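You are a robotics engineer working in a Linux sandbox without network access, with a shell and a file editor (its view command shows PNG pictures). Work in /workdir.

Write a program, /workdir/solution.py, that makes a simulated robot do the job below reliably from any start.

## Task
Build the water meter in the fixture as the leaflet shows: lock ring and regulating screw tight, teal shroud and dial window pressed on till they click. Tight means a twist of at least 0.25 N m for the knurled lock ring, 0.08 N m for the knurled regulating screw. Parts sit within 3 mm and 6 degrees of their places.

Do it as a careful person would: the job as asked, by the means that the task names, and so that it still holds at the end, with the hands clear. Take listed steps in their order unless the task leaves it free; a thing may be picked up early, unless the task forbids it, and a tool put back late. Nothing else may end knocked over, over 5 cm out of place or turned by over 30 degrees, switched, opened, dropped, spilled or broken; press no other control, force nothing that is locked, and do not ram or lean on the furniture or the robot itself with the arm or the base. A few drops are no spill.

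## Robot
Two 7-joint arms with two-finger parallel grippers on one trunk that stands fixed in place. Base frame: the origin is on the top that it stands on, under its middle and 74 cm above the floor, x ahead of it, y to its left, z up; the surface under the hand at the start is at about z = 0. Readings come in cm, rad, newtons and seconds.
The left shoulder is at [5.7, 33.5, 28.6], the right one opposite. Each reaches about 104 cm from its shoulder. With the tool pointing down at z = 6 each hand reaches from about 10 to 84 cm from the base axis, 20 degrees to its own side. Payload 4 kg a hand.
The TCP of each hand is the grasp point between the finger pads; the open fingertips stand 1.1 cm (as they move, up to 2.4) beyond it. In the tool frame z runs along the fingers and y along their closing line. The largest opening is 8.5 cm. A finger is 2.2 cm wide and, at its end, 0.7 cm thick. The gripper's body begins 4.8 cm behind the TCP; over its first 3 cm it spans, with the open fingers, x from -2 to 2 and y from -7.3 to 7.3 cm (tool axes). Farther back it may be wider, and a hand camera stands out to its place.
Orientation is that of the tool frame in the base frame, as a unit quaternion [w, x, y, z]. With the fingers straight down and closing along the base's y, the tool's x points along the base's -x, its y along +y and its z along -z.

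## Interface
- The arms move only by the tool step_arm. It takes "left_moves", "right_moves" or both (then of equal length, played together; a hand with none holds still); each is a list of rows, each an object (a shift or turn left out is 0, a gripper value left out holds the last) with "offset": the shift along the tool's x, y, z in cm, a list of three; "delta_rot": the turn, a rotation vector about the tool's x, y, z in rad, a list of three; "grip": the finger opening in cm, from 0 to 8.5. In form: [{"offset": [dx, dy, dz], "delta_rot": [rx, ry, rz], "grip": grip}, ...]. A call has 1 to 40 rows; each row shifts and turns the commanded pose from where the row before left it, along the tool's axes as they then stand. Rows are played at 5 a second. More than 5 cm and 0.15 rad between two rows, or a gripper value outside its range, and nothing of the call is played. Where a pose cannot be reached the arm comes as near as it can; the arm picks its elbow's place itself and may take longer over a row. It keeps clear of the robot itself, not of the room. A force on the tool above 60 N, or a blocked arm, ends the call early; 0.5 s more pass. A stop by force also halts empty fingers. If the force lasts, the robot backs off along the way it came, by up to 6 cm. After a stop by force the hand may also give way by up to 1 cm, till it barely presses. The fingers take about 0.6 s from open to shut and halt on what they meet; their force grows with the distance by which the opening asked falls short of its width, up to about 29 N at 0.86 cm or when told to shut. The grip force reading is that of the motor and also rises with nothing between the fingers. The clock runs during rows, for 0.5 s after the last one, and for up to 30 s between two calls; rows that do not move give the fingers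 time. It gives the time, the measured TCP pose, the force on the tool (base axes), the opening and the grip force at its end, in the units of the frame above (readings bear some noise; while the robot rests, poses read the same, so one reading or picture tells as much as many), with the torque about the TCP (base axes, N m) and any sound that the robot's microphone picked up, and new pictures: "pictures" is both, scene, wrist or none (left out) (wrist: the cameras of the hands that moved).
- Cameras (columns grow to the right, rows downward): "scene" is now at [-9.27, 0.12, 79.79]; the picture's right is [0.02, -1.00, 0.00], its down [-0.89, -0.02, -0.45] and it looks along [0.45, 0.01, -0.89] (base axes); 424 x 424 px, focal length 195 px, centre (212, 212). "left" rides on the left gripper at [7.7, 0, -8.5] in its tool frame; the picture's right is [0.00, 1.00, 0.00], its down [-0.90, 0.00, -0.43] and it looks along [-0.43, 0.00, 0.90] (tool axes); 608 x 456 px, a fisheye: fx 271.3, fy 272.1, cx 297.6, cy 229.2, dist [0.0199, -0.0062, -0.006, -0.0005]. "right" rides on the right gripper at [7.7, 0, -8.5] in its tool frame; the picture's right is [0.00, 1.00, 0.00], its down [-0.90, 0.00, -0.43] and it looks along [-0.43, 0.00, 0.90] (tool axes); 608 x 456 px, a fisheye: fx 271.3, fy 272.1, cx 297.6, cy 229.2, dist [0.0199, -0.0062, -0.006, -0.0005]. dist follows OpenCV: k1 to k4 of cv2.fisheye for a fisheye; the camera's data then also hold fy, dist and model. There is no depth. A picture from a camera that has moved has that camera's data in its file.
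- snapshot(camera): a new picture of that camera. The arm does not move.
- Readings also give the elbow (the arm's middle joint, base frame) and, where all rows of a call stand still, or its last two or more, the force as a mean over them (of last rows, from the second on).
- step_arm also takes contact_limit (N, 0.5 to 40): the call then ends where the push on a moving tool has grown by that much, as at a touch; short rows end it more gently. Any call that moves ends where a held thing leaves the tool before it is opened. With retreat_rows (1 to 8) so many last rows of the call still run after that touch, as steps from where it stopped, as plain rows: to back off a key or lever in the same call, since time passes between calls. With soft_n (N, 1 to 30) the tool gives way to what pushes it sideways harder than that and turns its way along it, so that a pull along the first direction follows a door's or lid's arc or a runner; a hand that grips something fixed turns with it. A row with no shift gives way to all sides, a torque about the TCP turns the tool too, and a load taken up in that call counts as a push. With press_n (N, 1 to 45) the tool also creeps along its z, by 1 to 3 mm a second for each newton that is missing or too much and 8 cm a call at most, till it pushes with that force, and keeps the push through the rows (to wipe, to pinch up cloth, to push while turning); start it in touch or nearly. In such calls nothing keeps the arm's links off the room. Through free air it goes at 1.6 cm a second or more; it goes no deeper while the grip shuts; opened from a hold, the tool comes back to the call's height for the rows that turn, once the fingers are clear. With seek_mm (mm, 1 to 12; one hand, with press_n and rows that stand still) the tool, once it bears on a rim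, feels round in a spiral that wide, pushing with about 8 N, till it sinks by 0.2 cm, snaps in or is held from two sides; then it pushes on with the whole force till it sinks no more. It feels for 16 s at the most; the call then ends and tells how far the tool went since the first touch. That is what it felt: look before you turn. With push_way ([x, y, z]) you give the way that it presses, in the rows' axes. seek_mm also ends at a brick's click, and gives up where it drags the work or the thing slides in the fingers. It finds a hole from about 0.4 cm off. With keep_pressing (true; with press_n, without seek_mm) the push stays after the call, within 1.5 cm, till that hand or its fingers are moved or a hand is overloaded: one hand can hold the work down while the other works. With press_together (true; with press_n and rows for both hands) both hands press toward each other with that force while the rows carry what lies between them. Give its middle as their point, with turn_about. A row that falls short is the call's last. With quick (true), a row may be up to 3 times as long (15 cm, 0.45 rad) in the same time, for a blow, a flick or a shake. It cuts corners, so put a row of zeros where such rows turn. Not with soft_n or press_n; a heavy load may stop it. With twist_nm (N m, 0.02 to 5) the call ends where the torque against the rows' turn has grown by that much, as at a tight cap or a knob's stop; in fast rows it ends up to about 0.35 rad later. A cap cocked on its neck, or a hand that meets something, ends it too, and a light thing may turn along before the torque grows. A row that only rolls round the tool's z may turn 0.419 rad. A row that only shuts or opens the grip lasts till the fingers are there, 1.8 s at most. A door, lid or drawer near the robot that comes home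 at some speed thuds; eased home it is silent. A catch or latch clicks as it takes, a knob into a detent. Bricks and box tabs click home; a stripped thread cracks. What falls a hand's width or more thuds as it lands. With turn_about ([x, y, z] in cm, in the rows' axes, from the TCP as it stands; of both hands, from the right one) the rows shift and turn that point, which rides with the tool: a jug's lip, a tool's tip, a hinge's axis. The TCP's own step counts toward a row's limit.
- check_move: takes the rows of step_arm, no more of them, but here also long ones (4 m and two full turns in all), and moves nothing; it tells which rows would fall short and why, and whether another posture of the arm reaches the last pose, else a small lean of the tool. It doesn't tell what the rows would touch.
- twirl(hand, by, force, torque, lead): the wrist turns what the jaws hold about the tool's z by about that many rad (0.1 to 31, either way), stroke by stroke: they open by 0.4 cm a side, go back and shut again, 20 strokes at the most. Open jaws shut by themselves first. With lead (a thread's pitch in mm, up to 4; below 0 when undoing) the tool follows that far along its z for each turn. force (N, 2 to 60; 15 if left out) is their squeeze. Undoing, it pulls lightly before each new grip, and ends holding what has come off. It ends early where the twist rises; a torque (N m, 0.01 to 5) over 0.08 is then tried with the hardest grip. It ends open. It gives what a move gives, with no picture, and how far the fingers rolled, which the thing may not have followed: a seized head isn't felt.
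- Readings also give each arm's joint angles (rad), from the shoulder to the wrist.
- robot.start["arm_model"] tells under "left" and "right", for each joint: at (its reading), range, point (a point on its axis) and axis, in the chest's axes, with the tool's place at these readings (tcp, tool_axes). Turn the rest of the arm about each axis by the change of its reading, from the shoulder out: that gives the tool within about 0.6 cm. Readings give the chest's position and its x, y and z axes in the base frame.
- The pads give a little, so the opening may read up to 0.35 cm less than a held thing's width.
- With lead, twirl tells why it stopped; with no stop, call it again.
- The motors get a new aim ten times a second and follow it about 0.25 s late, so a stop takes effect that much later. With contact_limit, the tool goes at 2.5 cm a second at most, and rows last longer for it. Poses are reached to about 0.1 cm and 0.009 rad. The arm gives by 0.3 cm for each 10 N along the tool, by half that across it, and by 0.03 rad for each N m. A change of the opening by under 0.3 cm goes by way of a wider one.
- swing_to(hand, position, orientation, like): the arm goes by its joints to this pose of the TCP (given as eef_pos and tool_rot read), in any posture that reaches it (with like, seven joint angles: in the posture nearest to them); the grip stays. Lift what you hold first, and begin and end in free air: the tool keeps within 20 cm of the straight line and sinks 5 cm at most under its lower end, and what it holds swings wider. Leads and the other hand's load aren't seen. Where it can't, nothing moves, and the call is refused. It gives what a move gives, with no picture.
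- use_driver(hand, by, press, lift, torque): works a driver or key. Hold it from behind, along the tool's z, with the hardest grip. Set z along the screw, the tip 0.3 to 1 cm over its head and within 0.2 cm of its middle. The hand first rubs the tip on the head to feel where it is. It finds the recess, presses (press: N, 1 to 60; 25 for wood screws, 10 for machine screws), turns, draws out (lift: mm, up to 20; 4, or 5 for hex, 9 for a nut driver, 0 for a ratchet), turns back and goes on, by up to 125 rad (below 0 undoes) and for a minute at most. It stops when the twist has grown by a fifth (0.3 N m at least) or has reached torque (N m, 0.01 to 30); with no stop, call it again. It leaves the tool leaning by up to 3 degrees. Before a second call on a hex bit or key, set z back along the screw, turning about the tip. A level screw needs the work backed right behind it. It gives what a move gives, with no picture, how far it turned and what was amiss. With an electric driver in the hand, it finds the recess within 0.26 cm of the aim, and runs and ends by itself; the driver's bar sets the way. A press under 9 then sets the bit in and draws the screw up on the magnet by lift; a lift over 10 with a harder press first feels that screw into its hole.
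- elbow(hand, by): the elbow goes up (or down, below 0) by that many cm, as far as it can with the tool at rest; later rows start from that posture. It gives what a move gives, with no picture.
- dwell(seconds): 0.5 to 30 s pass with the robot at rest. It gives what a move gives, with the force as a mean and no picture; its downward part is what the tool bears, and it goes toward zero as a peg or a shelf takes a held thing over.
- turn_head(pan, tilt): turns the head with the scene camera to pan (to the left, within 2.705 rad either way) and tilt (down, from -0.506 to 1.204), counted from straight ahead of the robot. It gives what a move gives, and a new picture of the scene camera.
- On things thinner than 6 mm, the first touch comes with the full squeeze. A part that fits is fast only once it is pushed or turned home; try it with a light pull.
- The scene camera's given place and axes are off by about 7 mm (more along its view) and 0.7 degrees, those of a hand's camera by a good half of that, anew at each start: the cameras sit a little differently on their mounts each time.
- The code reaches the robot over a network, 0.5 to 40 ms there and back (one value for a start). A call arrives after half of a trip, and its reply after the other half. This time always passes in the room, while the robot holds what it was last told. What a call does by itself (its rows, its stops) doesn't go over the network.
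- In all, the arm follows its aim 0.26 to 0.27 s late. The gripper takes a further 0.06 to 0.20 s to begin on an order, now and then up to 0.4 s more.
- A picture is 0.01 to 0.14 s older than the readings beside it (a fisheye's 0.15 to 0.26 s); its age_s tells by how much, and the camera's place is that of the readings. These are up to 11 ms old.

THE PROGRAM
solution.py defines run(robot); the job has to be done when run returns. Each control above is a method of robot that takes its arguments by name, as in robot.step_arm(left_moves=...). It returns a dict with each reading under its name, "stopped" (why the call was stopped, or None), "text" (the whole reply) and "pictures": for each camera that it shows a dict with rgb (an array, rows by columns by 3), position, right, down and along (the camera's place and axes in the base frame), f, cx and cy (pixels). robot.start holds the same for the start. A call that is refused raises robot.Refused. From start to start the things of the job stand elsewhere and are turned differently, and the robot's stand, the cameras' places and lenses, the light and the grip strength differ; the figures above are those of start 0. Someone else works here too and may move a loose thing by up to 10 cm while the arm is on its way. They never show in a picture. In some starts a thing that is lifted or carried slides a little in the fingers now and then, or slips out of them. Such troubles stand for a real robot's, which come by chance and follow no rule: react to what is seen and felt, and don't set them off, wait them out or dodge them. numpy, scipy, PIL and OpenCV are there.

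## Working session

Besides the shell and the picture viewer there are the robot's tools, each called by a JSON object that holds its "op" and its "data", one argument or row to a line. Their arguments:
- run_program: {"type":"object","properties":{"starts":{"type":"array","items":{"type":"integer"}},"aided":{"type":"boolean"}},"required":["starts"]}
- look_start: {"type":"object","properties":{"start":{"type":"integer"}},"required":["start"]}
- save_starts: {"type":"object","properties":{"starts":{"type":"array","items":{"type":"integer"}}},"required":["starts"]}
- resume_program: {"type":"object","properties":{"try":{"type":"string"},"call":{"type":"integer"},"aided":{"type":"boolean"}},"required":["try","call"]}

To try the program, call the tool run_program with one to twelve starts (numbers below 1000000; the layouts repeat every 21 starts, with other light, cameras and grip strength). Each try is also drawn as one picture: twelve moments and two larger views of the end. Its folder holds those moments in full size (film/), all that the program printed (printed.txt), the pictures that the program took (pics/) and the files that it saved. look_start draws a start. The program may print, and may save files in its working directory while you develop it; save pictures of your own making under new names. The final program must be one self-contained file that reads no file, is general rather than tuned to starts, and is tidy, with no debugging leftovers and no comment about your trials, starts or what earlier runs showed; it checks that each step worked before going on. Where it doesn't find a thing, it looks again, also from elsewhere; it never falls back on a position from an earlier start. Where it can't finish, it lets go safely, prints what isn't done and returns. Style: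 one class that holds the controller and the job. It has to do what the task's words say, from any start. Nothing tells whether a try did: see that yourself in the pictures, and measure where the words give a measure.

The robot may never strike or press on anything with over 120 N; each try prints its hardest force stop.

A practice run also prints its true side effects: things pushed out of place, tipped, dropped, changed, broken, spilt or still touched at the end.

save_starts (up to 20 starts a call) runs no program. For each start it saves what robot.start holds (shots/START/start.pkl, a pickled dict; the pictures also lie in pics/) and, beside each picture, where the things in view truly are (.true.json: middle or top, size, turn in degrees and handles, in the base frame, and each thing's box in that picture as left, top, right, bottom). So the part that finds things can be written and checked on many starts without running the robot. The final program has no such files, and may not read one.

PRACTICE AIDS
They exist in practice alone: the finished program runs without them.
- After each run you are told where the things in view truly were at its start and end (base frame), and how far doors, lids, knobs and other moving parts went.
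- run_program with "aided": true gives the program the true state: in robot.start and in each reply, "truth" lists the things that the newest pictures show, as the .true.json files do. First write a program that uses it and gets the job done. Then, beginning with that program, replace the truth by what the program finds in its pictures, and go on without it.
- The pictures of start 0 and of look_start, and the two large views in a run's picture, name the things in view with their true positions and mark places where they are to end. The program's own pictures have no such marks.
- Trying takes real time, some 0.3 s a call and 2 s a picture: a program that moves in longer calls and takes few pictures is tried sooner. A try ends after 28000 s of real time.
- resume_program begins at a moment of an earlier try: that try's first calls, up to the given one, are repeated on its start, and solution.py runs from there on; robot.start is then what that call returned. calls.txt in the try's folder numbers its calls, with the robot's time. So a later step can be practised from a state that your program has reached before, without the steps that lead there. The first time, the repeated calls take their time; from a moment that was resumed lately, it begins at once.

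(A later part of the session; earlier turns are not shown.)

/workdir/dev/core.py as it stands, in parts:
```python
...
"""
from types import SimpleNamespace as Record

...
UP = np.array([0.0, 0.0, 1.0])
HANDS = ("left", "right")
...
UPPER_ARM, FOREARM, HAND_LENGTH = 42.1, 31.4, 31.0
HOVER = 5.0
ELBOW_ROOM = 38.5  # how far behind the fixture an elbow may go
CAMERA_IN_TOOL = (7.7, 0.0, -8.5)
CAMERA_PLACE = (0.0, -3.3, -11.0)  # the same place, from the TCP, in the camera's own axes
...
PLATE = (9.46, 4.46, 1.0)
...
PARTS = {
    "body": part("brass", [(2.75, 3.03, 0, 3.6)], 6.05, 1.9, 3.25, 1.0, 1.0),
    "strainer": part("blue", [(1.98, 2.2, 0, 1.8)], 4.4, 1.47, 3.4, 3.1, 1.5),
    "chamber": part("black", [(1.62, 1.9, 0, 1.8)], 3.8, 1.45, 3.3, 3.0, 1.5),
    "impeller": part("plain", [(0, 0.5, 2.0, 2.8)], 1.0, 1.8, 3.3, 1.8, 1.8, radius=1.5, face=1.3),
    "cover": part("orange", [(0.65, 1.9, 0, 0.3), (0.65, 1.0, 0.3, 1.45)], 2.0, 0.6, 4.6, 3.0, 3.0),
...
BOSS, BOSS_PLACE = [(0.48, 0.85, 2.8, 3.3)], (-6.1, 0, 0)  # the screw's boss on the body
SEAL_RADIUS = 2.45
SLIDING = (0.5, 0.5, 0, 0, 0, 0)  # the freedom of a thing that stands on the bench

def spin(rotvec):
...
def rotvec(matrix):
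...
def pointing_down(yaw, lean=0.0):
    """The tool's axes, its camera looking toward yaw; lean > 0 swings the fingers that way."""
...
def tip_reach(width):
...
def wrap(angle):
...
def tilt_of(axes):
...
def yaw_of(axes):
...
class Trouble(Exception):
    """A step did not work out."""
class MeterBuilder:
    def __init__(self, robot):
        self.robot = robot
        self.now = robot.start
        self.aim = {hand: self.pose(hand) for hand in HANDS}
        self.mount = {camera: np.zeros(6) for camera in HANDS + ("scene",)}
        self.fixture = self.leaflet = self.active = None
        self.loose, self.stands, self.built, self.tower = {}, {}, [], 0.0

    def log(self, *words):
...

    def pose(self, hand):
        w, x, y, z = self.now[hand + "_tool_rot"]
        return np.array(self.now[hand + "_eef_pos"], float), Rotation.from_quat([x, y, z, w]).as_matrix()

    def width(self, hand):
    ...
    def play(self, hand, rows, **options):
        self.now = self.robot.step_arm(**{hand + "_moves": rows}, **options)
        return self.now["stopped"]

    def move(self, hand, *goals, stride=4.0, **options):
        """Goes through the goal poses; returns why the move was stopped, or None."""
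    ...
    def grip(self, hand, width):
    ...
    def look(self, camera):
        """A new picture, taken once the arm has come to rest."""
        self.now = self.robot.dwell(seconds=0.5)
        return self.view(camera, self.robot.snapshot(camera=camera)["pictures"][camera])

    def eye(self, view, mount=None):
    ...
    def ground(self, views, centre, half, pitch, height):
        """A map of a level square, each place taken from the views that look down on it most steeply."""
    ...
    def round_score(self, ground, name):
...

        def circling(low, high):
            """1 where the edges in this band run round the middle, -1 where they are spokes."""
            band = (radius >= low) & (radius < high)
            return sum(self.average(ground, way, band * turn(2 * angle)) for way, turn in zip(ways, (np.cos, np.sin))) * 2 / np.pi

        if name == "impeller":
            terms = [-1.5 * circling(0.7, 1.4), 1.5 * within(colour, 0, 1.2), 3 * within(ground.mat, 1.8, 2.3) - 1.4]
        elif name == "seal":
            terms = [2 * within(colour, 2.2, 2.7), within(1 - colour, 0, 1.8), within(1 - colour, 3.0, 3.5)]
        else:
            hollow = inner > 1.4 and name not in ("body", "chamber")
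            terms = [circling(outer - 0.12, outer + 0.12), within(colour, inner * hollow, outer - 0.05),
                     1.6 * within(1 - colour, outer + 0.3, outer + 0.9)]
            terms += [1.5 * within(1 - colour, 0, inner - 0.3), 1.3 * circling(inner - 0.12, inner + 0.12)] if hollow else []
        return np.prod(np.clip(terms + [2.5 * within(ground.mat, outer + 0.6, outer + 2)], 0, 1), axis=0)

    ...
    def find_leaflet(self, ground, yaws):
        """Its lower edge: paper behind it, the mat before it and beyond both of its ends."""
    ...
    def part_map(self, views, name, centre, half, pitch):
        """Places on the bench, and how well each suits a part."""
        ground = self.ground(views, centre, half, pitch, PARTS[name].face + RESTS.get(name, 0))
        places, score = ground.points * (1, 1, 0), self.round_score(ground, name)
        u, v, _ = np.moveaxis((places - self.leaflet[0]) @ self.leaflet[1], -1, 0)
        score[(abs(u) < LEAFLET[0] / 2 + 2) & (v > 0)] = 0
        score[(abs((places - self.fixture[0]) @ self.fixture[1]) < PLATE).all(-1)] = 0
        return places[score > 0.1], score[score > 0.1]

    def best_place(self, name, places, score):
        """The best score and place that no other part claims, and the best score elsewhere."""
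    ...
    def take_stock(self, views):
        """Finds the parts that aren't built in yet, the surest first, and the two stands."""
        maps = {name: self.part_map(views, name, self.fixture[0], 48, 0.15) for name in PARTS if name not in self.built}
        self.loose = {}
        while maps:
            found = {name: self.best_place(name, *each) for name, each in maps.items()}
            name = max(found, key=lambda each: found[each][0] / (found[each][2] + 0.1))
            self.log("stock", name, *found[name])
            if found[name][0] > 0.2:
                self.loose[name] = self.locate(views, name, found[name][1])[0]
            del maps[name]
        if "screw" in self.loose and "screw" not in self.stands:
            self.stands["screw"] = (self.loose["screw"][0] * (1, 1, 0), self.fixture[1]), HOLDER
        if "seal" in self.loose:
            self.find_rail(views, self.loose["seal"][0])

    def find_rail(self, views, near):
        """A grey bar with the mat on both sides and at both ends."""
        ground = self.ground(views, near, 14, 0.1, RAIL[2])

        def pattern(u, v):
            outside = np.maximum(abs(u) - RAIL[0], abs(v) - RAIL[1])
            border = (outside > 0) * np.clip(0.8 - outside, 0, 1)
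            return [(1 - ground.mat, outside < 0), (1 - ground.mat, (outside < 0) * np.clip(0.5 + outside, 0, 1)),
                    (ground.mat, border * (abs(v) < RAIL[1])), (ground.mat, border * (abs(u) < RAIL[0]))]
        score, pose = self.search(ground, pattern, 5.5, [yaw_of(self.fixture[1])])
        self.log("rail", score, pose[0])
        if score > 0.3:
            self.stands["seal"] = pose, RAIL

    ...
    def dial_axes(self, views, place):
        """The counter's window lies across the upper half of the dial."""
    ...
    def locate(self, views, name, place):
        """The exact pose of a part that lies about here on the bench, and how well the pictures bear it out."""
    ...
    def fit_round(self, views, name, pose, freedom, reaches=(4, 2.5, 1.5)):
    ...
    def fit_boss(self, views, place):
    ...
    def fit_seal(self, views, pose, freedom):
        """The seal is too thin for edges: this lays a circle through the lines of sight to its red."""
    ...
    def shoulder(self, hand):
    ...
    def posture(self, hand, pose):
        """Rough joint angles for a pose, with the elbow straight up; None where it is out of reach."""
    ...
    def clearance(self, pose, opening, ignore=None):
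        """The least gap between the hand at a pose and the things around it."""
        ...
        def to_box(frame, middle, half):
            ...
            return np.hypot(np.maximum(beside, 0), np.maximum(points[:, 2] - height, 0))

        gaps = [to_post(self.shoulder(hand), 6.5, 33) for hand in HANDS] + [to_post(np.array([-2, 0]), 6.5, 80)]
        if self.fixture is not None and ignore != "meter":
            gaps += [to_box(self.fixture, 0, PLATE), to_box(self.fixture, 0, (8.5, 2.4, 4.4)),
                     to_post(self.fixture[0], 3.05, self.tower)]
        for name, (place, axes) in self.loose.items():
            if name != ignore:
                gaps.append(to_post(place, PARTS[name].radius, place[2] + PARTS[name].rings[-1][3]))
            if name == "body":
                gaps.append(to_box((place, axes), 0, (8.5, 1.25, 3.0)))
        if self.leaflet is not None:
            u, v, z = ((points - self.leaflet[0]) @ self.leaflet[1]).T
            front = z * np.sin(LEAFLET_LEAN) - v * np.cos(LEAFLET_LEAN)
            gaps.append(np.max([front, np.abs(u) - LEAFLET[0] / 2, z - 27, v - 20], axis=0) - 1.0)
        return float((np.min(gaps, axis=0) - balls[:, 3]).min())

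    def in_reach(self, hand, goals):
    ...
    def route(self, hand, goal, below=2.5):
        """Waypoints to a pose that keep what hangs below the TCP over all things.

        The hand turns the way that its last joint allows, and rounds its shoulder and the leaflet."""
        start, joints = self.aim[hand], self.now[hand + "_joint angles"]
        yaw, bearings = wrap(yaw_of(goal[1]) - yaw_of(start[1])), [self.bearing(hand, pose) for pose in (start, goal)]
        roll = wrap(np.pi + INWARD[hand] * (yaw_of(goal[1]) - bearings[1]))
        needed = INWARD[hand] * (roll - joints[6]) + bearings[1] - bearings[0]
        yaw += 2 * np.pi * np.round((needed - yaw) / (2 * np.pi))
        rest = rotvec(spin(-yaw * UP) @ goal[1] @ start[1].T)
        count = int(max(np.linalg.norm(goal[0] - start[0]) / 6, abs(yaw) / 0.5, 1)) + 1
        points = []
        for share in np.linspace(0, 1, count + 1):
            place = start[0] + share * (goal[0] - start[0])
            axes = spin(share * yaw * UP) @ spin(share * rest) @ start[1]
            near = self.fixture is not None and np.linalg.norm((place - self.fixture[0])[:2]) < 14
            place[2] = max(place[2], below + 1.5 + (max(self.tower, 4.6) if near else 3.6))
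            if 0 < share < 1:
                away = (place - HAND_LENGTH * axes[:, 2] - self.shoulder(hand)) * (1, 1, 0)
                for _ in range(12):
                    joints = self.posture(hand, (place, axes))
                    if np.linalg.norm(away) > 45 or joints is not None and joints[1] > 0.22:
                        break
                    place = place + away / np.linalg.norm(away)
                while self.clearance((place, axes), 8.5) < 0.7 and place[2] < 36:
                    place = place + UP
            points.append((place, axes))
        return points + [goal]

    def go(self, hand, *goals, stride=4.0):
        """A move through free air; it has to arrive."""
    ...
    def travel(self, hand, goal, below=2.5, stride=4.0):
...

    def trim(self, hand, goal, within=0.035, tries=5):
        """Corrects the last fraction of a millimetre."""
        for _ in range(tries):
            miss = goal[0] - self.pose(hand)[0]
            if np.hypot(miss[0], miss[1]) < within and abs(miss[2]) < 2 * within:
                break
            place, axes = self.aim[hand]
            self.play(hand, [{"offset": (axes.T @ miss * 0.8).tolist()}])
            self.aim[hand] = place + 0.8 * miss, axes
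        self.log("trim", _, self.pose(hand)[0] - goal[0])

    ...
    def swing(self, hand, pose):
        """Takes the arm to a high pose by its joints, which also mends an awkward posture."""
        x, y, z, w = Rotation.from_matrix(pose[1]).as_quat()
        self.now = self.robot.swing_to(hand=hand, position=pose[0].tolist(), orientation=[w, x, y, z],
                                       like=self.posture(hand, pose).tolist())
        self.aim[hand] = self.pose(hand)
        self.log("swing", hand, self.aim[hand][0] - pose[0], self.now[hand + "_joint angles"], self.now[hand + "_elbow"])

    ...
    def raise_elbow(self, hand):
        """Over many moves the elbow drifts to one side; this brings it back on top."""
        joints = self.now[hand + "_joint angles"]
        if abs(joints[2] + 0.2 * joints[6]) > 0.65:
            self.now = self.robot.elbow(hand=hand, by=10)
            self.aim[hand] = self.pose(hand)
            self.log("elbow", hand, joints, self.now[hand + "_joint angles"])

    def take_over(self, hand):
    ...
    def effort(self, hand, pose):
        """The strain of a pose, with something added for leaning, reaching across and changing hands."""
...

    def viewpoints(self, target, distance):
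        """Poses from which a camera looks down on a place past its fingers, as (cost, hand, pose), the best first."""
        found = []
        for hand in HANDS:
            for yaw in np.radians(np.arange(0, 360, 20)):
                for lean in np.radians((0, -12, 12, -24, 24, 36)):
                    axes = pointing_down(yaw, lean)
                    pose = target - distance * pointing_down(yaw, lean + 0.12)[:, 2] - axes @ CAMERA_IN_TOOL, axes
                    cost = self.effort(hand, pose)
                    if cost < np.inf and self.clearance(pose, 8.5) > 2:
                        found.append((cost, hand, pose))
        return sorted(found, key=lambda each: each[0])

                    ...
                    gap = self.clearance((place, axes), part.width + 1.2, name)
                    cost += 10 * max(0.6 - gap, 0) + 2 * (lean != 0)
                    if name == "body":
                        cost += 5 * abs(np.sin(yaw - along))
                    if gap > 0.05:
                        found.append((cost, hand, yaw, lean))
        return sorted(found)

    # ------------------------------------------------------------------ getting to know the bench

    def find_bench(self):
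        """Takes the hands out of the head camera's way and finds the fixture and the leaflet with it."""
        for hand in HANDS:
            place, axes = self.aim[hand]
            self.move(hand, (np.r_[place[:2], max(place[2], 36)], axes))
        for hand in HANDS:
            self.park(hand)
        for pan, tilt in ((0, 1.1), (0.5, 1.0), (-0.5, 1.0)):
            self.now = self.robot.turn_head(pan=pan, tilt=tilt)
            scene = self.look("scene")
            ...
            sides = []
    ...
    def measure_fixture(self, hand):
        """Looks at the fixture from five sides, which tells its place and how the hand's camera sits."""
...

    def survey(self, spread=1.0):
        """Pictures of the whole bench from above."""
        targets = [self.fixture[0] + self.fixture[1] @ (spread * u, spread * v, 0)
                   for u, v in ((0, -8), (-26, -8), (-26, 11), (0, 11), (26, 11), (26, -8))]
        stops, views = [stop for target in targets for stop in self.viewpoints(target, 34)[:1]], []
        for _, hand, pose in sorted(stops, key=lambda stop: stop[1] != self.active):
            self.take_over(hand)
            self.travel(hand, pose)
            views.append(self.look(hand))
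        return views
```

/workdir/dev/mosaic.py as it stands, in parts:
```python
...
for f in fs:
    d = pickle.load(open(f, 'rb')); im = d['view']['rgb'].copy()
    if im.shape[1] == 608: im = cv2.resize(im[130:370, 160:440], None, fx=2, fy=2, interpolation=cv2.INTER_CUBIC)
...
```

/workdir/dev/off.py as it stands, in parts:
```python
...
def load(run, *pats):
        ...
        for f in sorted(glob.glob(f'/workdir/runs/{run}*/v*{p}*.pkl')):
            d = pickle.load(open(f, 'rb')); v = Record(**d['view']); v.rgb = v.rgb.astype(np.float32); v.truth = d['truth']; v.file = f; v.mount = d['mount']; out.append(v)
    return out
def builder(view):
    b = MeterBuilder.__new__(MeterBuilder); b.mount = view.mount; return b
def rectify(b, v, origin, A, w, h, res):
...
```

View /workdir/pics/a.png

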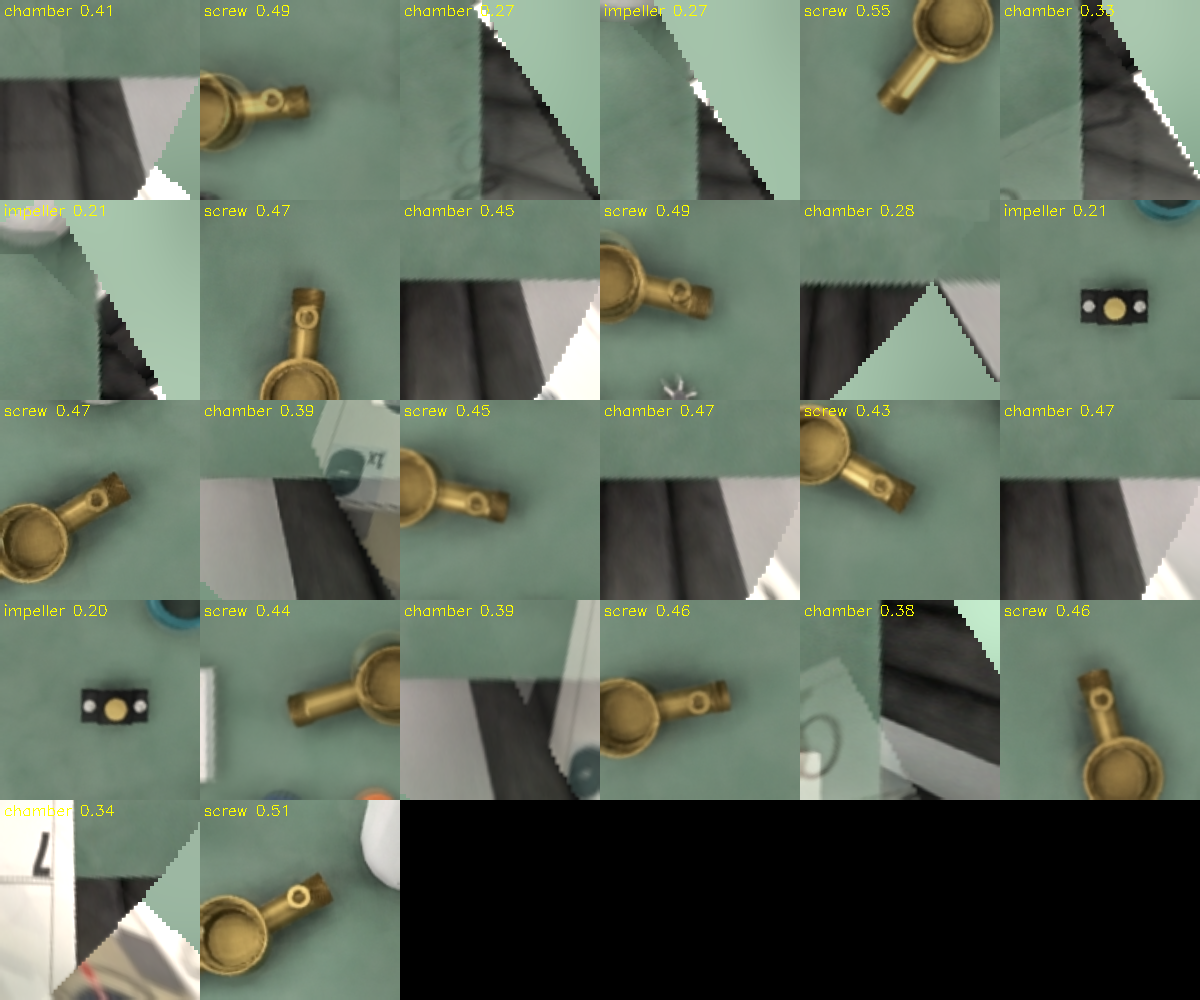

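```bash
cd /workdir; python - <<'E'
s = open('dev/core.py').read()
def rep(a, b, n=1):
    global s
    assert s.count(a) >= 1, a
    s = s.replace(a, b)

rep('''        score[(abs((places - self.fixture[0]) @ self.fixture[1]) < PLATE).all(-1)] = 0
''', '''        u, v, _ = np.moveaxis((places - self.fixture[0]) @ self.fixture[1], -1, 0)
        score[(abs(u) < PLATE[0]) & (abs(v) < PLATE[1]) | (abs(v) > WORK_AREA[1])] = 0
''')
rep("self.part_map(views, name, self.fixture[0], 48, 0.15)", "self.part_map(views, name, self.fixture[0], WORK_AREA[0], 0.15)")
rep("HOVER = 5.0\n", "HOVER = 5.0\nWORK_AREA = (51, 31)  # how far from the fixture parts are looked for, along and across it\n")
rep("        if score > 0.3:\n            self.stands[\"seal\"]", "        if score > 0.22:\n            self.stands[\"seal\"]")

# one door for all orders
rep('''    def pose(self, hand):
''', '''    def call(self, control, **arguments):
        """Gives the robot an order, keeps its readings and what it heard, and returns why it stopped."""
        self.now = getattr(self.robot, control)(**arguments)
        self.heard += re.findall(r"snap|click|pop|crack", " ".join(re.findall(r"heard:.*", self.now["text"])))
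        return self.now["stopped"]

    def pose(self, hand):
''')
rep('''        self.now = self.robot.step_arm(**{hand + "_moves": rows}, **options)
        return self.now["stopped"]
''', '''        return self.call("step_arm", **{hand + "_moves": rows}, **options)
''')
rep('''        self.now = self.robot.dwell(seconds=0.5)
        return self.view(camera, self.robot.snapshot(camera=camera)["pictures"][camera])
''', '''        self.call("dwell", seconds=0.5)
        return self.view(camera, self.robot.snapshot(camera=camera)["pictures"][camera])
''')
rep('''        self.now = self.robot.swing_to(hand=hand, position=pose[0].tolist(), orientation=[w, x, y, z],
                                       like=self.posture(hand, pose).tolist())
''', '''        self.call("swing_to", hand=hand, position=pose[0].tolist(), orientation=[w, x, y, z],
                  like=self.posture(hand, pose).tolist())
''')
rep("self.now = self.robot.elbow(hand=hand, by=10)", 'self.call("elbow", hand=hand, by=10)')
rep("self.now = self.robot.turn_head(pan=pan, tilt=tilt)", 'self.call("turn_head", pan=pan, tilt=tilt)')
rep("from types import", "import re\nfrom types import")
rep("        self.fixture = self.leaflet = self.active = None\n        self.loose, self.stands, self.built, self.tower = {}, {}, [], 0.0\n",
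    "        self.fixture = self.leaflet = self.bench = self.meter = self.active = self.hold = None\n"
    "        self.loose, self.stands, self.built, self.heard, self.tower = {}, {}, [], [], 0.0\n")
rep("place[2] + PARTS[name].rings[-1][3]))", "place[2] + PARTS[name].height))")
rep('''        if self.leaflet is not None:
            u, v, z =''', '''        gaps += [to_box(frame, 0, half) for name, (frame, half) in self.stands.items() if name != ignore]
        if self.leaflet is not None:
            u, v, z =''')

# the turn is made away from the arms' bases
a = s.index("        points = []\n        for share in np.linspace(0, 1, count + 1):"); b = s.index("            near = self.fixture is not None and np")
s = s[:a] + '''        places, points = np.linspace(start[0], goal[0], count + 1), []
        room = np.min([np.hypot(*(places - self.shoulder(each))[:, :2].T) for each in HANDS], axis=0)
        turned = np.r_[0, np.cumsum(np.clip(np.minimum(room[1:], room[:-1]) - 18, 0.5, 8))]
        for place, share in zip(places, turned / turned[-1]):
            axes = spin(share * yaw * UP) @ spin(share * rest) @ start[1]
''' + s[b:]

a = s.index("    def viewpoints("); b = s.index("    # ------------------------------------------------------------------ getting to know")
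s = s[:a] + '''    def viewpoints(self, target, distance, slant=0.12, hands=HANDS):
        """Poses from which a camera looks down on a place past its fingers, as (cost, hand, pose), the best first."""
        found = []
        for hand in hands:
            for yaw in np.radians(np.arange(0, 360, 20)):
                for lean in np.radians((0, -12, 12, -24, 24, 36)):
                    axes = pointing_down(yaw, lean)
                    pose = target - distance * pointing_down(yaw, lean + slant)[:, 2] - axes @ CAMERA_IN_TOOL, axes
                    cost = self.effort(hand, pose)
                    if cost < np.inf and self.clearance(pose, 8.5) > 1.5:
                        found.append((cost, hand, pose))
        return sorted(found, key=lambda each: each[0])

    def upright_grasps(self, name):
        """The tool's poses for taking a part that stands upright, each with what it costs."""
        part, (place, axes) = PARTS[name], self.loose[name]
        for turn in np.radians(np.arange(0, 360, 15)):
            for lean in np.radians((0, -8, 8, -15, 15, -21, 21, -26, 26, 30)):
                tool = pointing_down(yaw_of(axes) + turn, lean)
                tips = place + (part.tip + 0.6 * abs(np.sin(lean))) * UP
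                yield 2 * (lean != 0) + 6 * abs(np.sin(turn)) * (name == "body"), (tips - tip_reach(part.width) * tool[:, 2], tool)

    def seal_grasps(self):
        """The tool leans as the seal does, and its fingertips go as far past it as the mat and the rail allow."""
        seal, (place, axes) = PARTS["seal"], self.loose["seal"]
        soles = np.array([(x, side * (seal.radius + y), 0) for x in np.linspace(-1.2, 1.2, 7)
                          for y in (-0.1, 0.5, 1.2) for side in (-1, 1)])
        for yaw in np.radians(np.arange(0, 360, 10)):
            for shift in (0, -0.4, 0.4, -0.7, 0.7):
                tool = axes @ pointing_down(yaw)
                points = place + (soles + (shift, 0, 0)) @ tool.T
                floor = np.zeros(len(points))
                for (middle, stand), half in self.stands.values():
                    floor[(abs((points - middle) @ stand)[:, :2] < np.add(half[:2], 0.1)).all(1)] = half[2]
                depth = min((points[:, 2] - floor).min() - 0.03, -seal.tip)
                yield abs(shift) - 12 * depth, (place + tool @ (shift, 0, depth - tip_reach(seal.width)), tool)

    def grasps(self, name):
        """The ways to take a part, as (cost, hand, pose), the best first."""
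        found = []
        for extra, (place, axes) in self.seal_grasps() if name == "seal" else self.upright_grasps(name):
            poses = [(place, axes), (place + HOVER * UP, axes)]
            if name == "body" and axes[2, 2] < -0.999:
                poses.append((self.fixture[0] + 6 * UP, self.fixture[1] @ self.loose[name][1].T @ axes))
            costs = {hand: max(self.effort(hand, pose) for pose in poses) for hand in HANDS}
            gap = self.clearance((place, axes), PARTS[name].width + 1.2, name) if min(costs.values()) < np.inf else 0
            found += [(cost + extra + 10 * max(0.6 - gap, 0), hand, (place, axes))
                      for hand, cost in costs.items() if gap > 0.05 and cost < np.inf]
        return sorted(found, key=lambda each: each[0])

    def reach(self, choices, rise=0.0):
        """Goes to the best of (cost, hand, pose) that an arm can get to, or stops short above it."""
        for _ in range(8):
            if not choices:
                break
            _, hand, pose = choices[0]
            self.take_over(hand)
            way = self.route(hand, (pose[0] + rise * UP, pose[1]))
            if self.in_reach(hand, way + [pose]):
                self.go(hand, *way)
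                return pose
            choices = [each for each in choices if each[1] != hand or np.linalg.norm(rotvec(each[2][1] @ pose[1].T)) > 0.7]
        raise Trouble("no arm gets there")

    def carried(self, place, yaw):
        """The tool's pose that has the held part upright at a place."""
        axes = spin(yaw * UP) @ self.hold.axes.T
        return place - axes @ self.hold.place, axes

    def held(self):
        """The pose of the part in the hand."""
        place, axes = self.pose(self.active)
        return place + axes @ self.hold.place, axes @ self.hold.axes

''' + s[b:]

a = s.index("    def survey(")
s = s[:a] + '''    def survey(self, spread=1.0):
        """Looks the whole bench over from above, and notes where the leaflet, the parts and the bare mat are."""
        targets = [self.fixture[0] + self.fixture[1] @ (spread * u, spread * v, 0)
                   for u, v in ((0, -8), (-26, -8), (-26, 11), (0, 11), (26, 11), (26, -8))]
        stops, views = [stop for stop in (self.viewpoints(target, 34) for target in targets) if stop], []
        for stop in sorted(stops, key=lambda stop: stop[0][1] != self.active):
            self.reach(stop)
            views.append(self.look(self.active))
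        score, leaflet = self.find_leaflet(self.ground(views, self.leaflet[0], 30, 0.25, 0.2),
                                           yaw_of(self.leaflet[1]) + np.radians(np.arange(-3, 4)))
        self.log("leaflet", score, leaflet[0] - self.leaflet[0])
        if score > 0.3 and np.linalg.norm(leaflet[0] - self.leaflet[0]) < 4:
            self.leaflet = leaflet
        self.bench = self.ground(views, self.fixture[0], 40, 0.25, 0)
        self.take_stock(views)

    def look_from_two_sides(self, target, hands=HANDS):
        choices = self.viewpoints(target, 14.5, 0.45, hands)
        first = self.reach(choices)
        views = [self.look(self.active)]
        eye = first[0] + first[1] @ CAMERA_IN_TOOL
        apart = [(cost + max(9 - np.linalg.norm(pose[0] + pose[1] @ CAMERA_IN_TOOL - eye), 0), hand, pose)
                 for cost, hand, pose in choices if hand == self.active]
        self.reach(sorted(apart, key=lambda each: each[0]))
        return views + [self.look(self.active)]

    def spot(self, views, name, near, half):
        """Looks for a part around a place and notes its pose; one that still seems to be there is taken at that."""
        places, score = self.part_map(views, name, near, half, 0.125)
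        still = name in self.loose and np.linalg.norm((places - near)[:, :2], axis=1) < 1.0
        for allowed in (still, True):
            best, place, rival = self.best_place(name, places, score * allowed)
            if best > 0.2:
                pose, share = self.locate(views, name, place)
                self.log("spot", name, best, rival, pose[0], share)
                if share > 0.3:
                    self.loose[name] = pose
                    return True
        self.log("not spotted", name, best)
        self.loose.pop(name, None)
        return False

    def seek(self, name, near):
        """Looks for a missing part from above the place where it was last, then all over the bench."""
        self.reach(self.viewpoints(near * (1, 1, 0), 32))
        if not self.spot([self.look(self.active)], name, near, 22):
            for spread in (1.0, 1.35, 0.7):
                self.survey(spread)
                if name in self.loose:
                    return
            raise Trouble(f"the {name} was not found")

    # ------------------------------------------------------------------ taking and setting down

    def approach(self, name):
        """Hovers over a part, following it if it has been moved; returns the pose for the grasp."""
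        for _ in range(5):
            place, axes = self.loose[name]
            if name == "seal":
                views = self.look_from_two_sides(place + 1.5 * UP)
            else:
                grasp = self.reach(self.grasps(name), HOVER)
                views = [self.look(self.active)]
            if not self.spot(views, name, place, 13):
                self.seek(name, place)
                continue
            found, turn = self.loose[name][0], self.loose[name][1] @ axes.T
            if np.linalg.norm(found - place) > 0.8 or np.linalg.norm(rotvec(turn)) > 0.2:
                continue
            if name == "seal":
                self.find_rail(views, found)
                return self.reach(self.grasps(name), HOVER)
            if name == "register":
                self.loose[name] = found, self.dial_axes(views, found)
            return found + turn @ (grasp[0] - place), turn @ grasp[1]
        raise Trouble(f"the {name} did not stay in one place")

    def pick(self, name):
        """Takes a part, measures how it sits between the fingers and lifts it."""
        part, (place, axes) = PARTS[name], self.approach(name)
        hand, pose = self.active, self.loose[name]
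        self.grip(hand, part.width + (0.8 if name == "seal" else 1.2))
        stopped = self.move(hand, (place + 0.5 * UP, axes), stride=0.5, contact_limit=5)
        if not stopped:
            self.trim(hand, (place + 0.5 * UP, axes))
            stopped = self.move(hand, (place, axes), stride=0.1, contact_limit=3)
        if not stopped:
            self.trim(hand, (place, axes))
        if self.pose(hand)[0][2] - place[2] > 0.25:
            raise Trouble(f"the fingers met something on their way down to the {name}")
        self.grip(hand, part.width - 0.5 if name == "seal" else 0)
        self.log("gripped", name, self.width(hand), self.now[hand + "_grasp_force"], self.pose(hand)[0] - place)
        if not -0.42 < self.width(hand) - part.width < 0.25:
            raise Trouble(f"the fingers did not get the {name}")
        (found, _), share = self.fit_round([self.look(hand)], name, pose, (0.3, 0.3, 0, 0, 0, 0))
        tool = self.pose(hand)
        self.hold = Record(name=name, place=tool[1].T @ (found - tool[0]), axes=axes.T @ pose[1], share=share)
        self.log("held", name, self.hold.place, share, found - pose[0])
        del self.loose[name]
        self.go(hand, (place + 2 * UP, axes), stride=0.5)

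    def check_hold(self):
        """Looks whether the part has slid down between the fingers, and allows for it."""
        view, hold = self.look(self.active), self.hold
        before = self.held()
        (place, _), share = self.fit_round([view], hold.name, before, (0, 0, 0.6, 0, 0, 0), (9, 5, 2.5, 1.5))
        slide = before[0][2] - place[2]
        self.log("hold", hold.name, slide, share, hold.share, self.width(self.active))
        if share < 0.5 * hold.share:
            raise Trouble(f"the {hold.name} has shifted between the fingers")
        if slide > 0.12:
            hold.place = hold.place - slide * view.tool[1][2]

    def carry(self, place, yaw):
        goal = self.carried(place, yaw)
        self.travel(self.active, goal, below=self.pose(self.active)[0][2] - self.held()[0][2] + 0.3, stride=3)

    def release(self):
        """Eases off, opens just enough and rises straight up."""
        hand, (place, axes), self.hold = self.active, self.aim[self.active], None
        self.move(hand, (place + 0.06 * UP, axes))
        self.grip(hand, self.width(hand) + 0.5)
        self.move(hand, (place + 3.5 * UP, axes), stride=0.7)
        self.grip(hand, 8.5)

    def put_down(self):
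        """Stands the held part on a bare piece of the mat, where it can be taken from straight above."""
        name, hand, bench = self.hold.name, self.active, self.bench
        size = (8.5 if name == "body" else PARTS[name].radius) + 1.5
        disc = cv2.getStructuringElement(cv2.MORPH_ELLIPSE, (2 * int(size / bench.pitch) + 1,) * 2)
        bare = cv2.erode(((bench.mat > 0.3) * bench.seen).astype(np.uint8), disc, borderValue=0)
        start, found = self.held(), []
        for place in bench.points[::12, ::12][bare[::12, ::12] > 0]:
            u, v, _ = (place - self.fixture[0]) @ self.fixture[1]
            gap = min([np.linalg.norm(place - other[0]) - PARTS[each].radius for each, other in self.loose.items()] + [99])
            if abs(u) > 30 or abs(v) > 18 or gap < size + 1:
                continue
            upright = min(self.effort(each, (place + 4 * UP, pointing_down(yaw))) for each in HANDS for yaw in (0, 2, 4))
            for turn in np.radians((0, -30, 30, -60, 60, -100, 100)):
                yaw = yaw_of(start[1]) + turn
                cost = self.effort(hand, self.carried(place, yaw)) + 2 * upright + abs(turn) / 4
                found.append((cost + np.linalg.norm(place - start[0]) / 15, place, yaw))
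        for cost, place, yaw in sorted(found, key=lambda each: each[0]):
            if cost < np.inf and self.clearance(self.carried(place, yaw), PARTS[name].width + 1.2) > 1.0:
                self.carry(place + 4 * UP, yaw)
                self.move(hand, self.carried(place + 1.2 * UP, yaw), stride=0.5, contact_limit=3)
                self.move(hand, self.carried(place - 0.3 * UP, yaw), stride=0.1, contact_limit=3)
                self.log("put down", name, place, self.held()[0])
                if self.held()[0][2] < 0.9:
                    self.loose[name] = place, spin(yaw * UP)
                    return self.release()
        raise Trouble(f"there is no room to put the {name} down")

    # ------------------------------------------------------------------ building

    def placing_yaw(self, place):
        """How the held part is to be turned in the meter: the body and the dial as the fixture is,
        the screw with the fingers clear of the meter, the others as suits the arm."""
        name, along, found = self.hold.name, yaw_of(self.fixture[1]), []
        turns = {"body": [0], "screw": yaw_of(self.hold.axes) + np.array([0, np.pi])}.get(name, np.radians(np.arange(-180, 180, 10)))
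        for turn in turns:
            sweep = {"lock": 1.2, "screw": SCREW_STROKE / 2}.get(name, 0)
            cost = max(self.effort(self.active, self.carried(place + rise * UP, along + turn + side * sweep))
                       for rise, side in ((0, -1), (0, 1), (4, 0)))
            found.append((cost + 4 * abs(turn) * (name == "register"), along + turn))
        if min(found)[0] == np.inf:
            raise Trouble(f"the arm cannot bring the {name} to the meter this way")
        return min(found)[1]

    def insert(self, middle):
        """Lowers the held part into the meter, a little to one side or another if it catches."""
        name, hand = self.hold.name, self.active
        part = PARTS[name]
        yaw = self.placing_yaw(middle + part.stop * UP)
        self.carry(middle + (max(part.entry, 4.6) + 1.5) * UP, yaw)
        for nudge in NUDGES:
            self.check_hold()
            above = self.carried(middle + (*nudge, max(part.entry, part.stop) + 0.35), yaw)
            if not self.move(hand, above, stride=0.3, contact_limit=4):
                self.trim(hand, above)
                self.move(hand, self.carried(middle + (*nudge, part.stop - 0.45), yaw), stride=0.1,
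                          contact_limit=8 if name in ("body", "shroud") else 3)
            place = self.held()[0]
            self.log("lowered", name, place - middle - part.stop * UP, self.now[hand + "_force"], self.width(hand))
            if place[2] < part.stop + np.clip(0.6 * (part.entry - part.stop), 0.2, 0.35):
                return
            self.go(hand, self.carried(middle + (max(part.entry, part.stop) + 1.0) * UP, yaw), stride=0.3)
        raise Trouble(f"the {name} does not go in")

    def tighten(self, name):
        """Screws the held part in till its twist has risen well above what the leaflet asks."""
        hand, (place, axes), self.hold = self.active, self.aim[self.active], None
        self.move(hand, (place + 0.04 * UP, axes))
        for stroke in range(5 if name == "lock" else 45):
            if name == "lock":
                stopped = self.call("twirl", hand=hand, by=12, force=20, torque=0.35, lead=1.5)
            else:
                if stroke == 0:
                    self.grip(hand, PARTS[name].width + 0.8)
                back = np.r_[place[:2], self.aim[hand][0][2]], spin(SCREW_STROKE / 2 * UP) @ axes
                self.go(hand, back)
                self.trim(hand, back)
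                stopped = self.call("twirl", hand=hand, by=SCREW_STROKE, force=25, torque=0.13, lead=1.0)
            self.aim[hand] = self.pose(hand)
            self.log("twirl", name, stroke, self.aim[hand][0] - place, stopped or "going")
            if stopped:
                break
        self.move(hand, (self.aim[hand][0] + 4 * UP, self.aim[hand][1]), stride=1)
        self.grip(hand, 8.5)
        if "torque asked" not in (stopped or ""):
            raise Trouble(f"the {name} did not get tight ({stopped or 'it keeps turning'})")

    def press(self, name):
        """Pushes on the part's rim with the fingertips; it has to click, and not come loose again."""
        part, opening = PARTS[name], 4.6
        height = part.seat + part.height + tip_reach(opening)
        poses = [(self.meter + height * UP, pointing_down(yaw)) for yaw in np.radians(np.arange(0, 360, 30))]
        for limit in (10, 15, 22):
            hand = self.active
            place, axes = min(poses, key=lambda pose: self.effort(hand, pose))
            self.grip(hand, opening)
            self.travel(hand, (place + 1.5 * UP, axes))
            self.trim(hand, (place + 1.5 * UP, axes))
            self.move(hand, (place - 0.8 * UP, axes), stride=0.08, contact_limit=limit)
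            proud = self.pose(hand)[0][2] - place[2]
            self.go(hand, (place + 3 * UP, axes), stride=0.4)
            self.log("pressed", name, proud, self.heard)
            if proud < 0.2 and self.heard and self.heard[-1] in ("snap", "click"):
                return self.grip(hand, 8.5)
        raise Trouble(f"the {name} did not click on")

    def inspect(self, name):
        """Whether a part sits in its place; this also keeps track of the meter's middle."""
        part, middle = PARTS[name], self.meter
        self.tower = max(self.tower, part.seat + part.height)
        if name == "screw":
            views, middle = self.look_at_boss(), self.boss
        else:
            views = self.look_from_two_sides(middle + self.tower * UP, [self.active])
            host = [each for each in ("body", "lock", "shroud") if each in self.built + [name]][-1]
            (middle, _), share = self.fit_round(views, host, (middle + PARTS[host].seat * UP, np.eye(3)), SLIDING)
            middle = middle * (1, 1, 0)
            self.log("host", host, middle - self.fixture[0], share)
        seat = middle + part.seat * UP
        (place, axes), share = self.fit_round(views, name, (seat, np.eye(3)), (0.15, 0.15, 0.4, 0.08, 0.08, 0))
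        self.log("inspect", name, place - seat, np.degrees(tilt_of(axes)), share)
        if share < 0.3 or np.linalg.norm(place - seat) > 0.3 or tilt_of(axes) > 0.1:
            return False
        if name != "screw":
            self.meter = middle
        return True

    def look_at_boss(self):
        """Two pictures from beyond the boss, where the meter doesn't hide it."""
        target, views = self.boss + 5.4 * UP, []
        for side in (-1, 1):
            wanted = yaw_of(self.fixture[1]) + 0.7 * side
            choices = [(cost + 4 * abs(wrap(yaw_of(pose[1]) - wanted)), hand, pose)
                       for cost, hand, pose in self.viewpoints(target, 19, 0.38)]
            self.reach(sorted(choices, key=lambda each: each[0]))
            views.append(self.look(self.active))
        return views

    def find_boss(self):
        for _ in range(2):
            self.boss = self.meter + self.fixture[1] @ BOSS_PLACE
            place, share = self.fit_boss(self.look_at_boss(), self.boss + PARTS["body"].seat * UP)
            self.log("boss", place - self.boss, share)
            if share > 0.4 and np.linalg.norm((place - self.boss)[:2]) < 0.6:
                self.boss = place * (1, 1, 0)
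                return
        raise Trouble("the boss for the screw was not found")

    def let_go(self):
        """After a mishap: a part still held goes back on the mat, and the hand rises clear."""
        hand = self.active
        if self.hold and abs(self.width(hand) - PARTS[self.hold.name].width) < 0.42:
            try:
                self.put_down()
            except Trouble as trouble:
                print(trouble)
        self.hold = None
        self.grip(hand, self.width(hand) + 0.8)
        self.move(hand, (self.aim[hand][0] + HOVER * UP, self.aim[hand][1]), stride=1)
        self.grip(hand, 8.5)

    def install(self, name):
        """One step of the leaflet, begun anew if the part slips or won't go in."""
        last = self.fixture[0]
        for _ in range(8):
            try:
                if name == "screw":
                    self.find_boss()
                if name not in self.loose:
                    self.seek(name, last)
                self.pick(name)
                if self.hold.axes[2, 2] > -0.999:
                    self.put_down()
                    continue
                self.insert(self.boss if name == "screw" else self.meter)
                self.heard = self.heard if name in SNAPPED else []
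                self.tighten(name) if name in THREADED else self.release()
                self.tower = max(self.tower, PARTS[name].seat + PARTS[name].height)
                if name in SNAPPED:
                    self.press(name)
                if self.inspect(name):
                    self.heard = []
                    return
                raise Trouble(f"the {name} does not sit right")
            except Trouble as trouble:
                print(trouble)
                last = self.pose(self.active)[0]
                self.let_go()
        raise Trouble(f"the {name} could not be built in")

    def build(self):
        self.find_bench()
        for hand in ("right", "left"):
            self.measure_fixture(hand)
        self.meter = self.fixture[0]
        self.survey()
        for name in PARTS:
            self.install(name)
            self.built.append(name)
'''
rep("SLIDING = (", '''THREADED, SNAPPED = ("lock", "screw"), ("shroud", "window")
SCREW_STROKE = 1.2  # a wider turn would swing the fingers against the meter
NUDGES = [(0, 0), (0, 0), (0.08, 0), (-0.08, 0), (0, 0.08), (0, -0.08)]
SLIDING = (''')
rep("def trim(self, hand, goal, within=0.035, tries=5):", "def trim(self, hand, goal, within=0.05, tries=3):")
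rep("self.bench = self.meter = self.active", "self.bench = self.meter = self.boss = self.active")
rep("        if name == \"seal\":\n            return self.fit_seal(views, pose, freedom[:5])", "        if name == \"seal\":\n            return self.fit_seal(views, pose, freedom[:5])")
open('dev/core.py', 'w').write(s)
E
cat > dev/dbg.py <<'E'


import pickle, glob, builtins, traceback
np.set_printoptions(precision=2, suppress=True, linewidth=220)
KEY = dict(body='meter body', strainer='strainer', chamber='measuring chamber', impeller='impeller', cover='chamber cover', seal='seal ring', plate='sealing plate', shield='shield ring', lock='lock ring', register='register', shroud='shroud', window='window', screw='screw', leaflet='leaflet')
def note(*a, **k):
    with open('log.txt', 'a') as f: builtins.print(*a, file=f, **k)
def print(*a, **k):
    note('PRINT', *a); builtins.print(*[str(x)[:110] for x in a])
class Proxy:
    def __init__(self, robot): self._r = robot; self.calls = 0; self.truth = {}; self.start = robot.start; self.Refused = robot.Refused; self.absorb(robot.start)
    def absorb(self, r):
        for t in r.get('truth') or []:
            for k, v in KEY.items():
                if v in t['name']: self.truth[k] = t
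    def __getattr__(self, name):
        f = getattr(self._r, name)
        def call(**k):
            self.calls += 1; r = f(**k); self.absorb(r)
            extra = [l for l in r['text'].split('\n') if l and 'joints allow' not in l and not l.startswith(('time', 'left_', 'right_', 'chest', 'head', 'stopped', 'every row', 'stops so far', 'hardest', 'fingers rolled', 'strokes'))]
            if extra and name != 'snapshot': note('   >>', self.calls, name, extra)
            return r
        return call
class Dbg(MeterBuilder):
    count = 0
    def __init__(self, robot):
        super().__init__(Proxy(robot))
    @property
    def truth(self): return self.robot.truth
    def log(self, *words):
        note(f"[{self.now['time']:.0f} #{self.robot.calls}]", *[(round(float(w), 3) if isinstance(w, (float, np.floating)) else w[:70] if isinstance(w, str) and w.startswith('stopped') else w) for w in words])
    tag = ''
    def look(self, camera):
        import sys
        v = super().look(camera); self.count += 1
        f = sys._getframe(1); why = f.f_code.co_name
        if why == 'look_from_two_sides': why = f.f_back.f_code.co_name
        d = dict(vars(v)); d['rgb'] = cv2.imencode('.jpg', d['rgb'].astype(np.uint8), [cv2.IMWRITE_JPEG_QUALITY, 98, cv2.IMWRITE_JPEG_SAMPLING_FACTOR, cv2.IMWRITE_JPEG_SAMPLING_FACTOR_444])[1]
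        state = {k: v for k, v in vars(self).items() if k not in ('robot', 'now', 'bench')}
        pickle.dump(dict(view=d, mount=self.mount, truth=dict(self.truth), fixture=self.fixture, leaflet=self.leaflet, state=state), open(f'v{self.count:03d}_{self.tag}_{why}.pkl', 'wb'))
        return v
    def install(self, name):
        self.tag = name; self.checkpoint(name)
        super().install(name)
        t = self.truth.get(name)
        if t: note('TRUTH', name, np.array(t['centre'][:2]) - self.fixture[0][:2], t['foot_top_z'], t['tilt'], t['yaw'])
    def checkpoint(self, tag):
        d = {k: v for k, v in vars(self).items() if k not in ('robot', 'now')}
        if self.bench is not None and getattr(Dbg, 'saved', None) is not self.bench:
            Dbg.saved = self.bench; pickle.dump(Record(pitch=self.bench.pitch, points=self.bench.points.astype(np.float32), mat=self.bench.mat.astype(np.float16), seen=self.bench.seen.astype(np.uint8)), open('bench.pkl', 'wb'))
        d['bench'] = None
        pickle.dump((d, self.robot.calls, self.robot.truth, {k: v for k, v in self.robot.start.items() if k != 'pictures'}), open(f'state_{tag}.pkl', 'wb'))
        note('CHECKPOINT', tag, self.robot.calls)
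    def restore(self, run, tag):
        d, self.robot.calls, self.robot.truth, self.robot.start = pickle.load(open(glob.glob(f'/workdir/runs/{run}*/state_{tag}.pkl')[0], 'rb'))
        vars(self).update(d); self.bench = pickle.load(open(glob.glob(f'/workdir/runs/{run}*/bench.pkl')[0], 'rb'))
E
cat > dev/full.py <<'E'
def run(robot):
    b = Dbg(robot)
    try: b.build()
    except Exception as e:
        note(traceback.format_exc()); print('FAILED', repr(e))
    print('built', len(b.built), 'time', b.now['time'])
E
sed -i 's/v.rgb = v.rgb.astype(np.float32); v.truth/v.rgb = (v.rgb if v.rgb.ndim == 3 else cv2.imdecode(v.rgb, 1)).astype(np.float32); v.state = d.get("state"); v.truth/' dev/off.py
python - <<'E'
s=open('/workdir/dev/off.py').read()
s=s.replace("b.mount = view.mount; return b","b.mount = view.mount; vars(b).update(view.state or {}); return b")
open('/workdir/dev/off.py','w').write(s)
s=open('/workdir/dev/mosaic.py').read()
s=s.replace("im = d['view']['rgb'].copy()","im = d['view']['rgb'].copy(); im = im if im.ndim == 3 else cv2.imdecode(im, 1)")
open('/workdir/dev/mosaic.py','w').write(s)
E
cat dev/core.py dev/dbg.py dev/full.py > solution.py; python -c "import solution"; df -h /workdir | tail -1; du -sh runs
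```

```text
/dev/vda        252G  2.1G   80G   3% /
661M	runs
```

{"op": "run_program", "data": {
  "starts": [0],
  "aided": true
}}

```text
start 0: the program ran to its end; ended at 1308 s after 854 calls; force stops 0; side effects: none; picture: runs/026_start0/film.png
truly, at the start (base frame, cm): brass meter body middle [22.0, 31.8, 1.8], turned -113.0 degrees; blue strainer ring middle [35.0, 18.9, 0.9], turned -53.0 degrees; black measuring chamber middle [34.9, 26.6, 0.9], turned -83.0 degrees; white impeller middle [35.3, 34.0, 1.4], turned -101.0 degrees; orange chamber cover middle [42.7, 17.8, 0.7], turned -93.0 degrees; red seal ring middle [41.9, 33.7, 1.0], turned -99.0 degrees; brass sealing plate middle [19.2, -11.2, 0.7], turned -78.0 degrees; steel shield ring middle [22.2, -22.2, 0.5], turned -79.0 degrees; dial register middle [37.7, -4.0, 1.6], turned -96.0 degrees; knurled lock ring middle [33.4, -31.2, 1.1], turned -78.0 degrees; teal shroud middle [30.9, -12.1, 1.4], turned -93.0 degrees; white dial window middle [49.2, -12.0, 0.7], turned -64.0 degrees; knurled regulating screw middle [42.0, -24.0, 1.8], turned -90.0 degrees; leaflet middle [57.7, 18.2, 13.3], turned -91.0 degrees
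truly, at the end (base frame, cm): brass meter body middle [27.5, 5.1, 2.8], turned -89.0 degrees; blue strainer ring middle [27.5, 5.1, 2.4], turned -69.0 degrees; orange chamber cover middle [27.4, 5.0, 3.7], turned -134.0 degrees; red seal ring middle [27.3, 5.1, 3.9], turned -111.0 degrees; brass sealing plate middle [19.2, -11.2, 0.7], turned -78.0 degrees; steel shield ring middle [22.2, -22.2, 0.5], turned -79.0 degrees; dial register middle [37.7, -4.0, 1.6], turned -96.0 degrees; knurled lock ring middle [33.4, -31.2, 1.1], turned -78.0 degrees; teal shroud middle [30.9, -12.1, 1.4], turned -93.0 degrees; white dial window middle [49.2, -12.0, 0.7], turned -64.0 degrees; knurled regulating screw middle [42.0, -24.0, 1.8], turned -90.0 degrees
the seal does not sit right
the seal was not found
the seal was not found
the seal was not found
the seal was not found
the seal was not found
the seal was not found
the seal was not found
FAILED Trouble('the seal could not be built in')
built 5 time 1308.0
```

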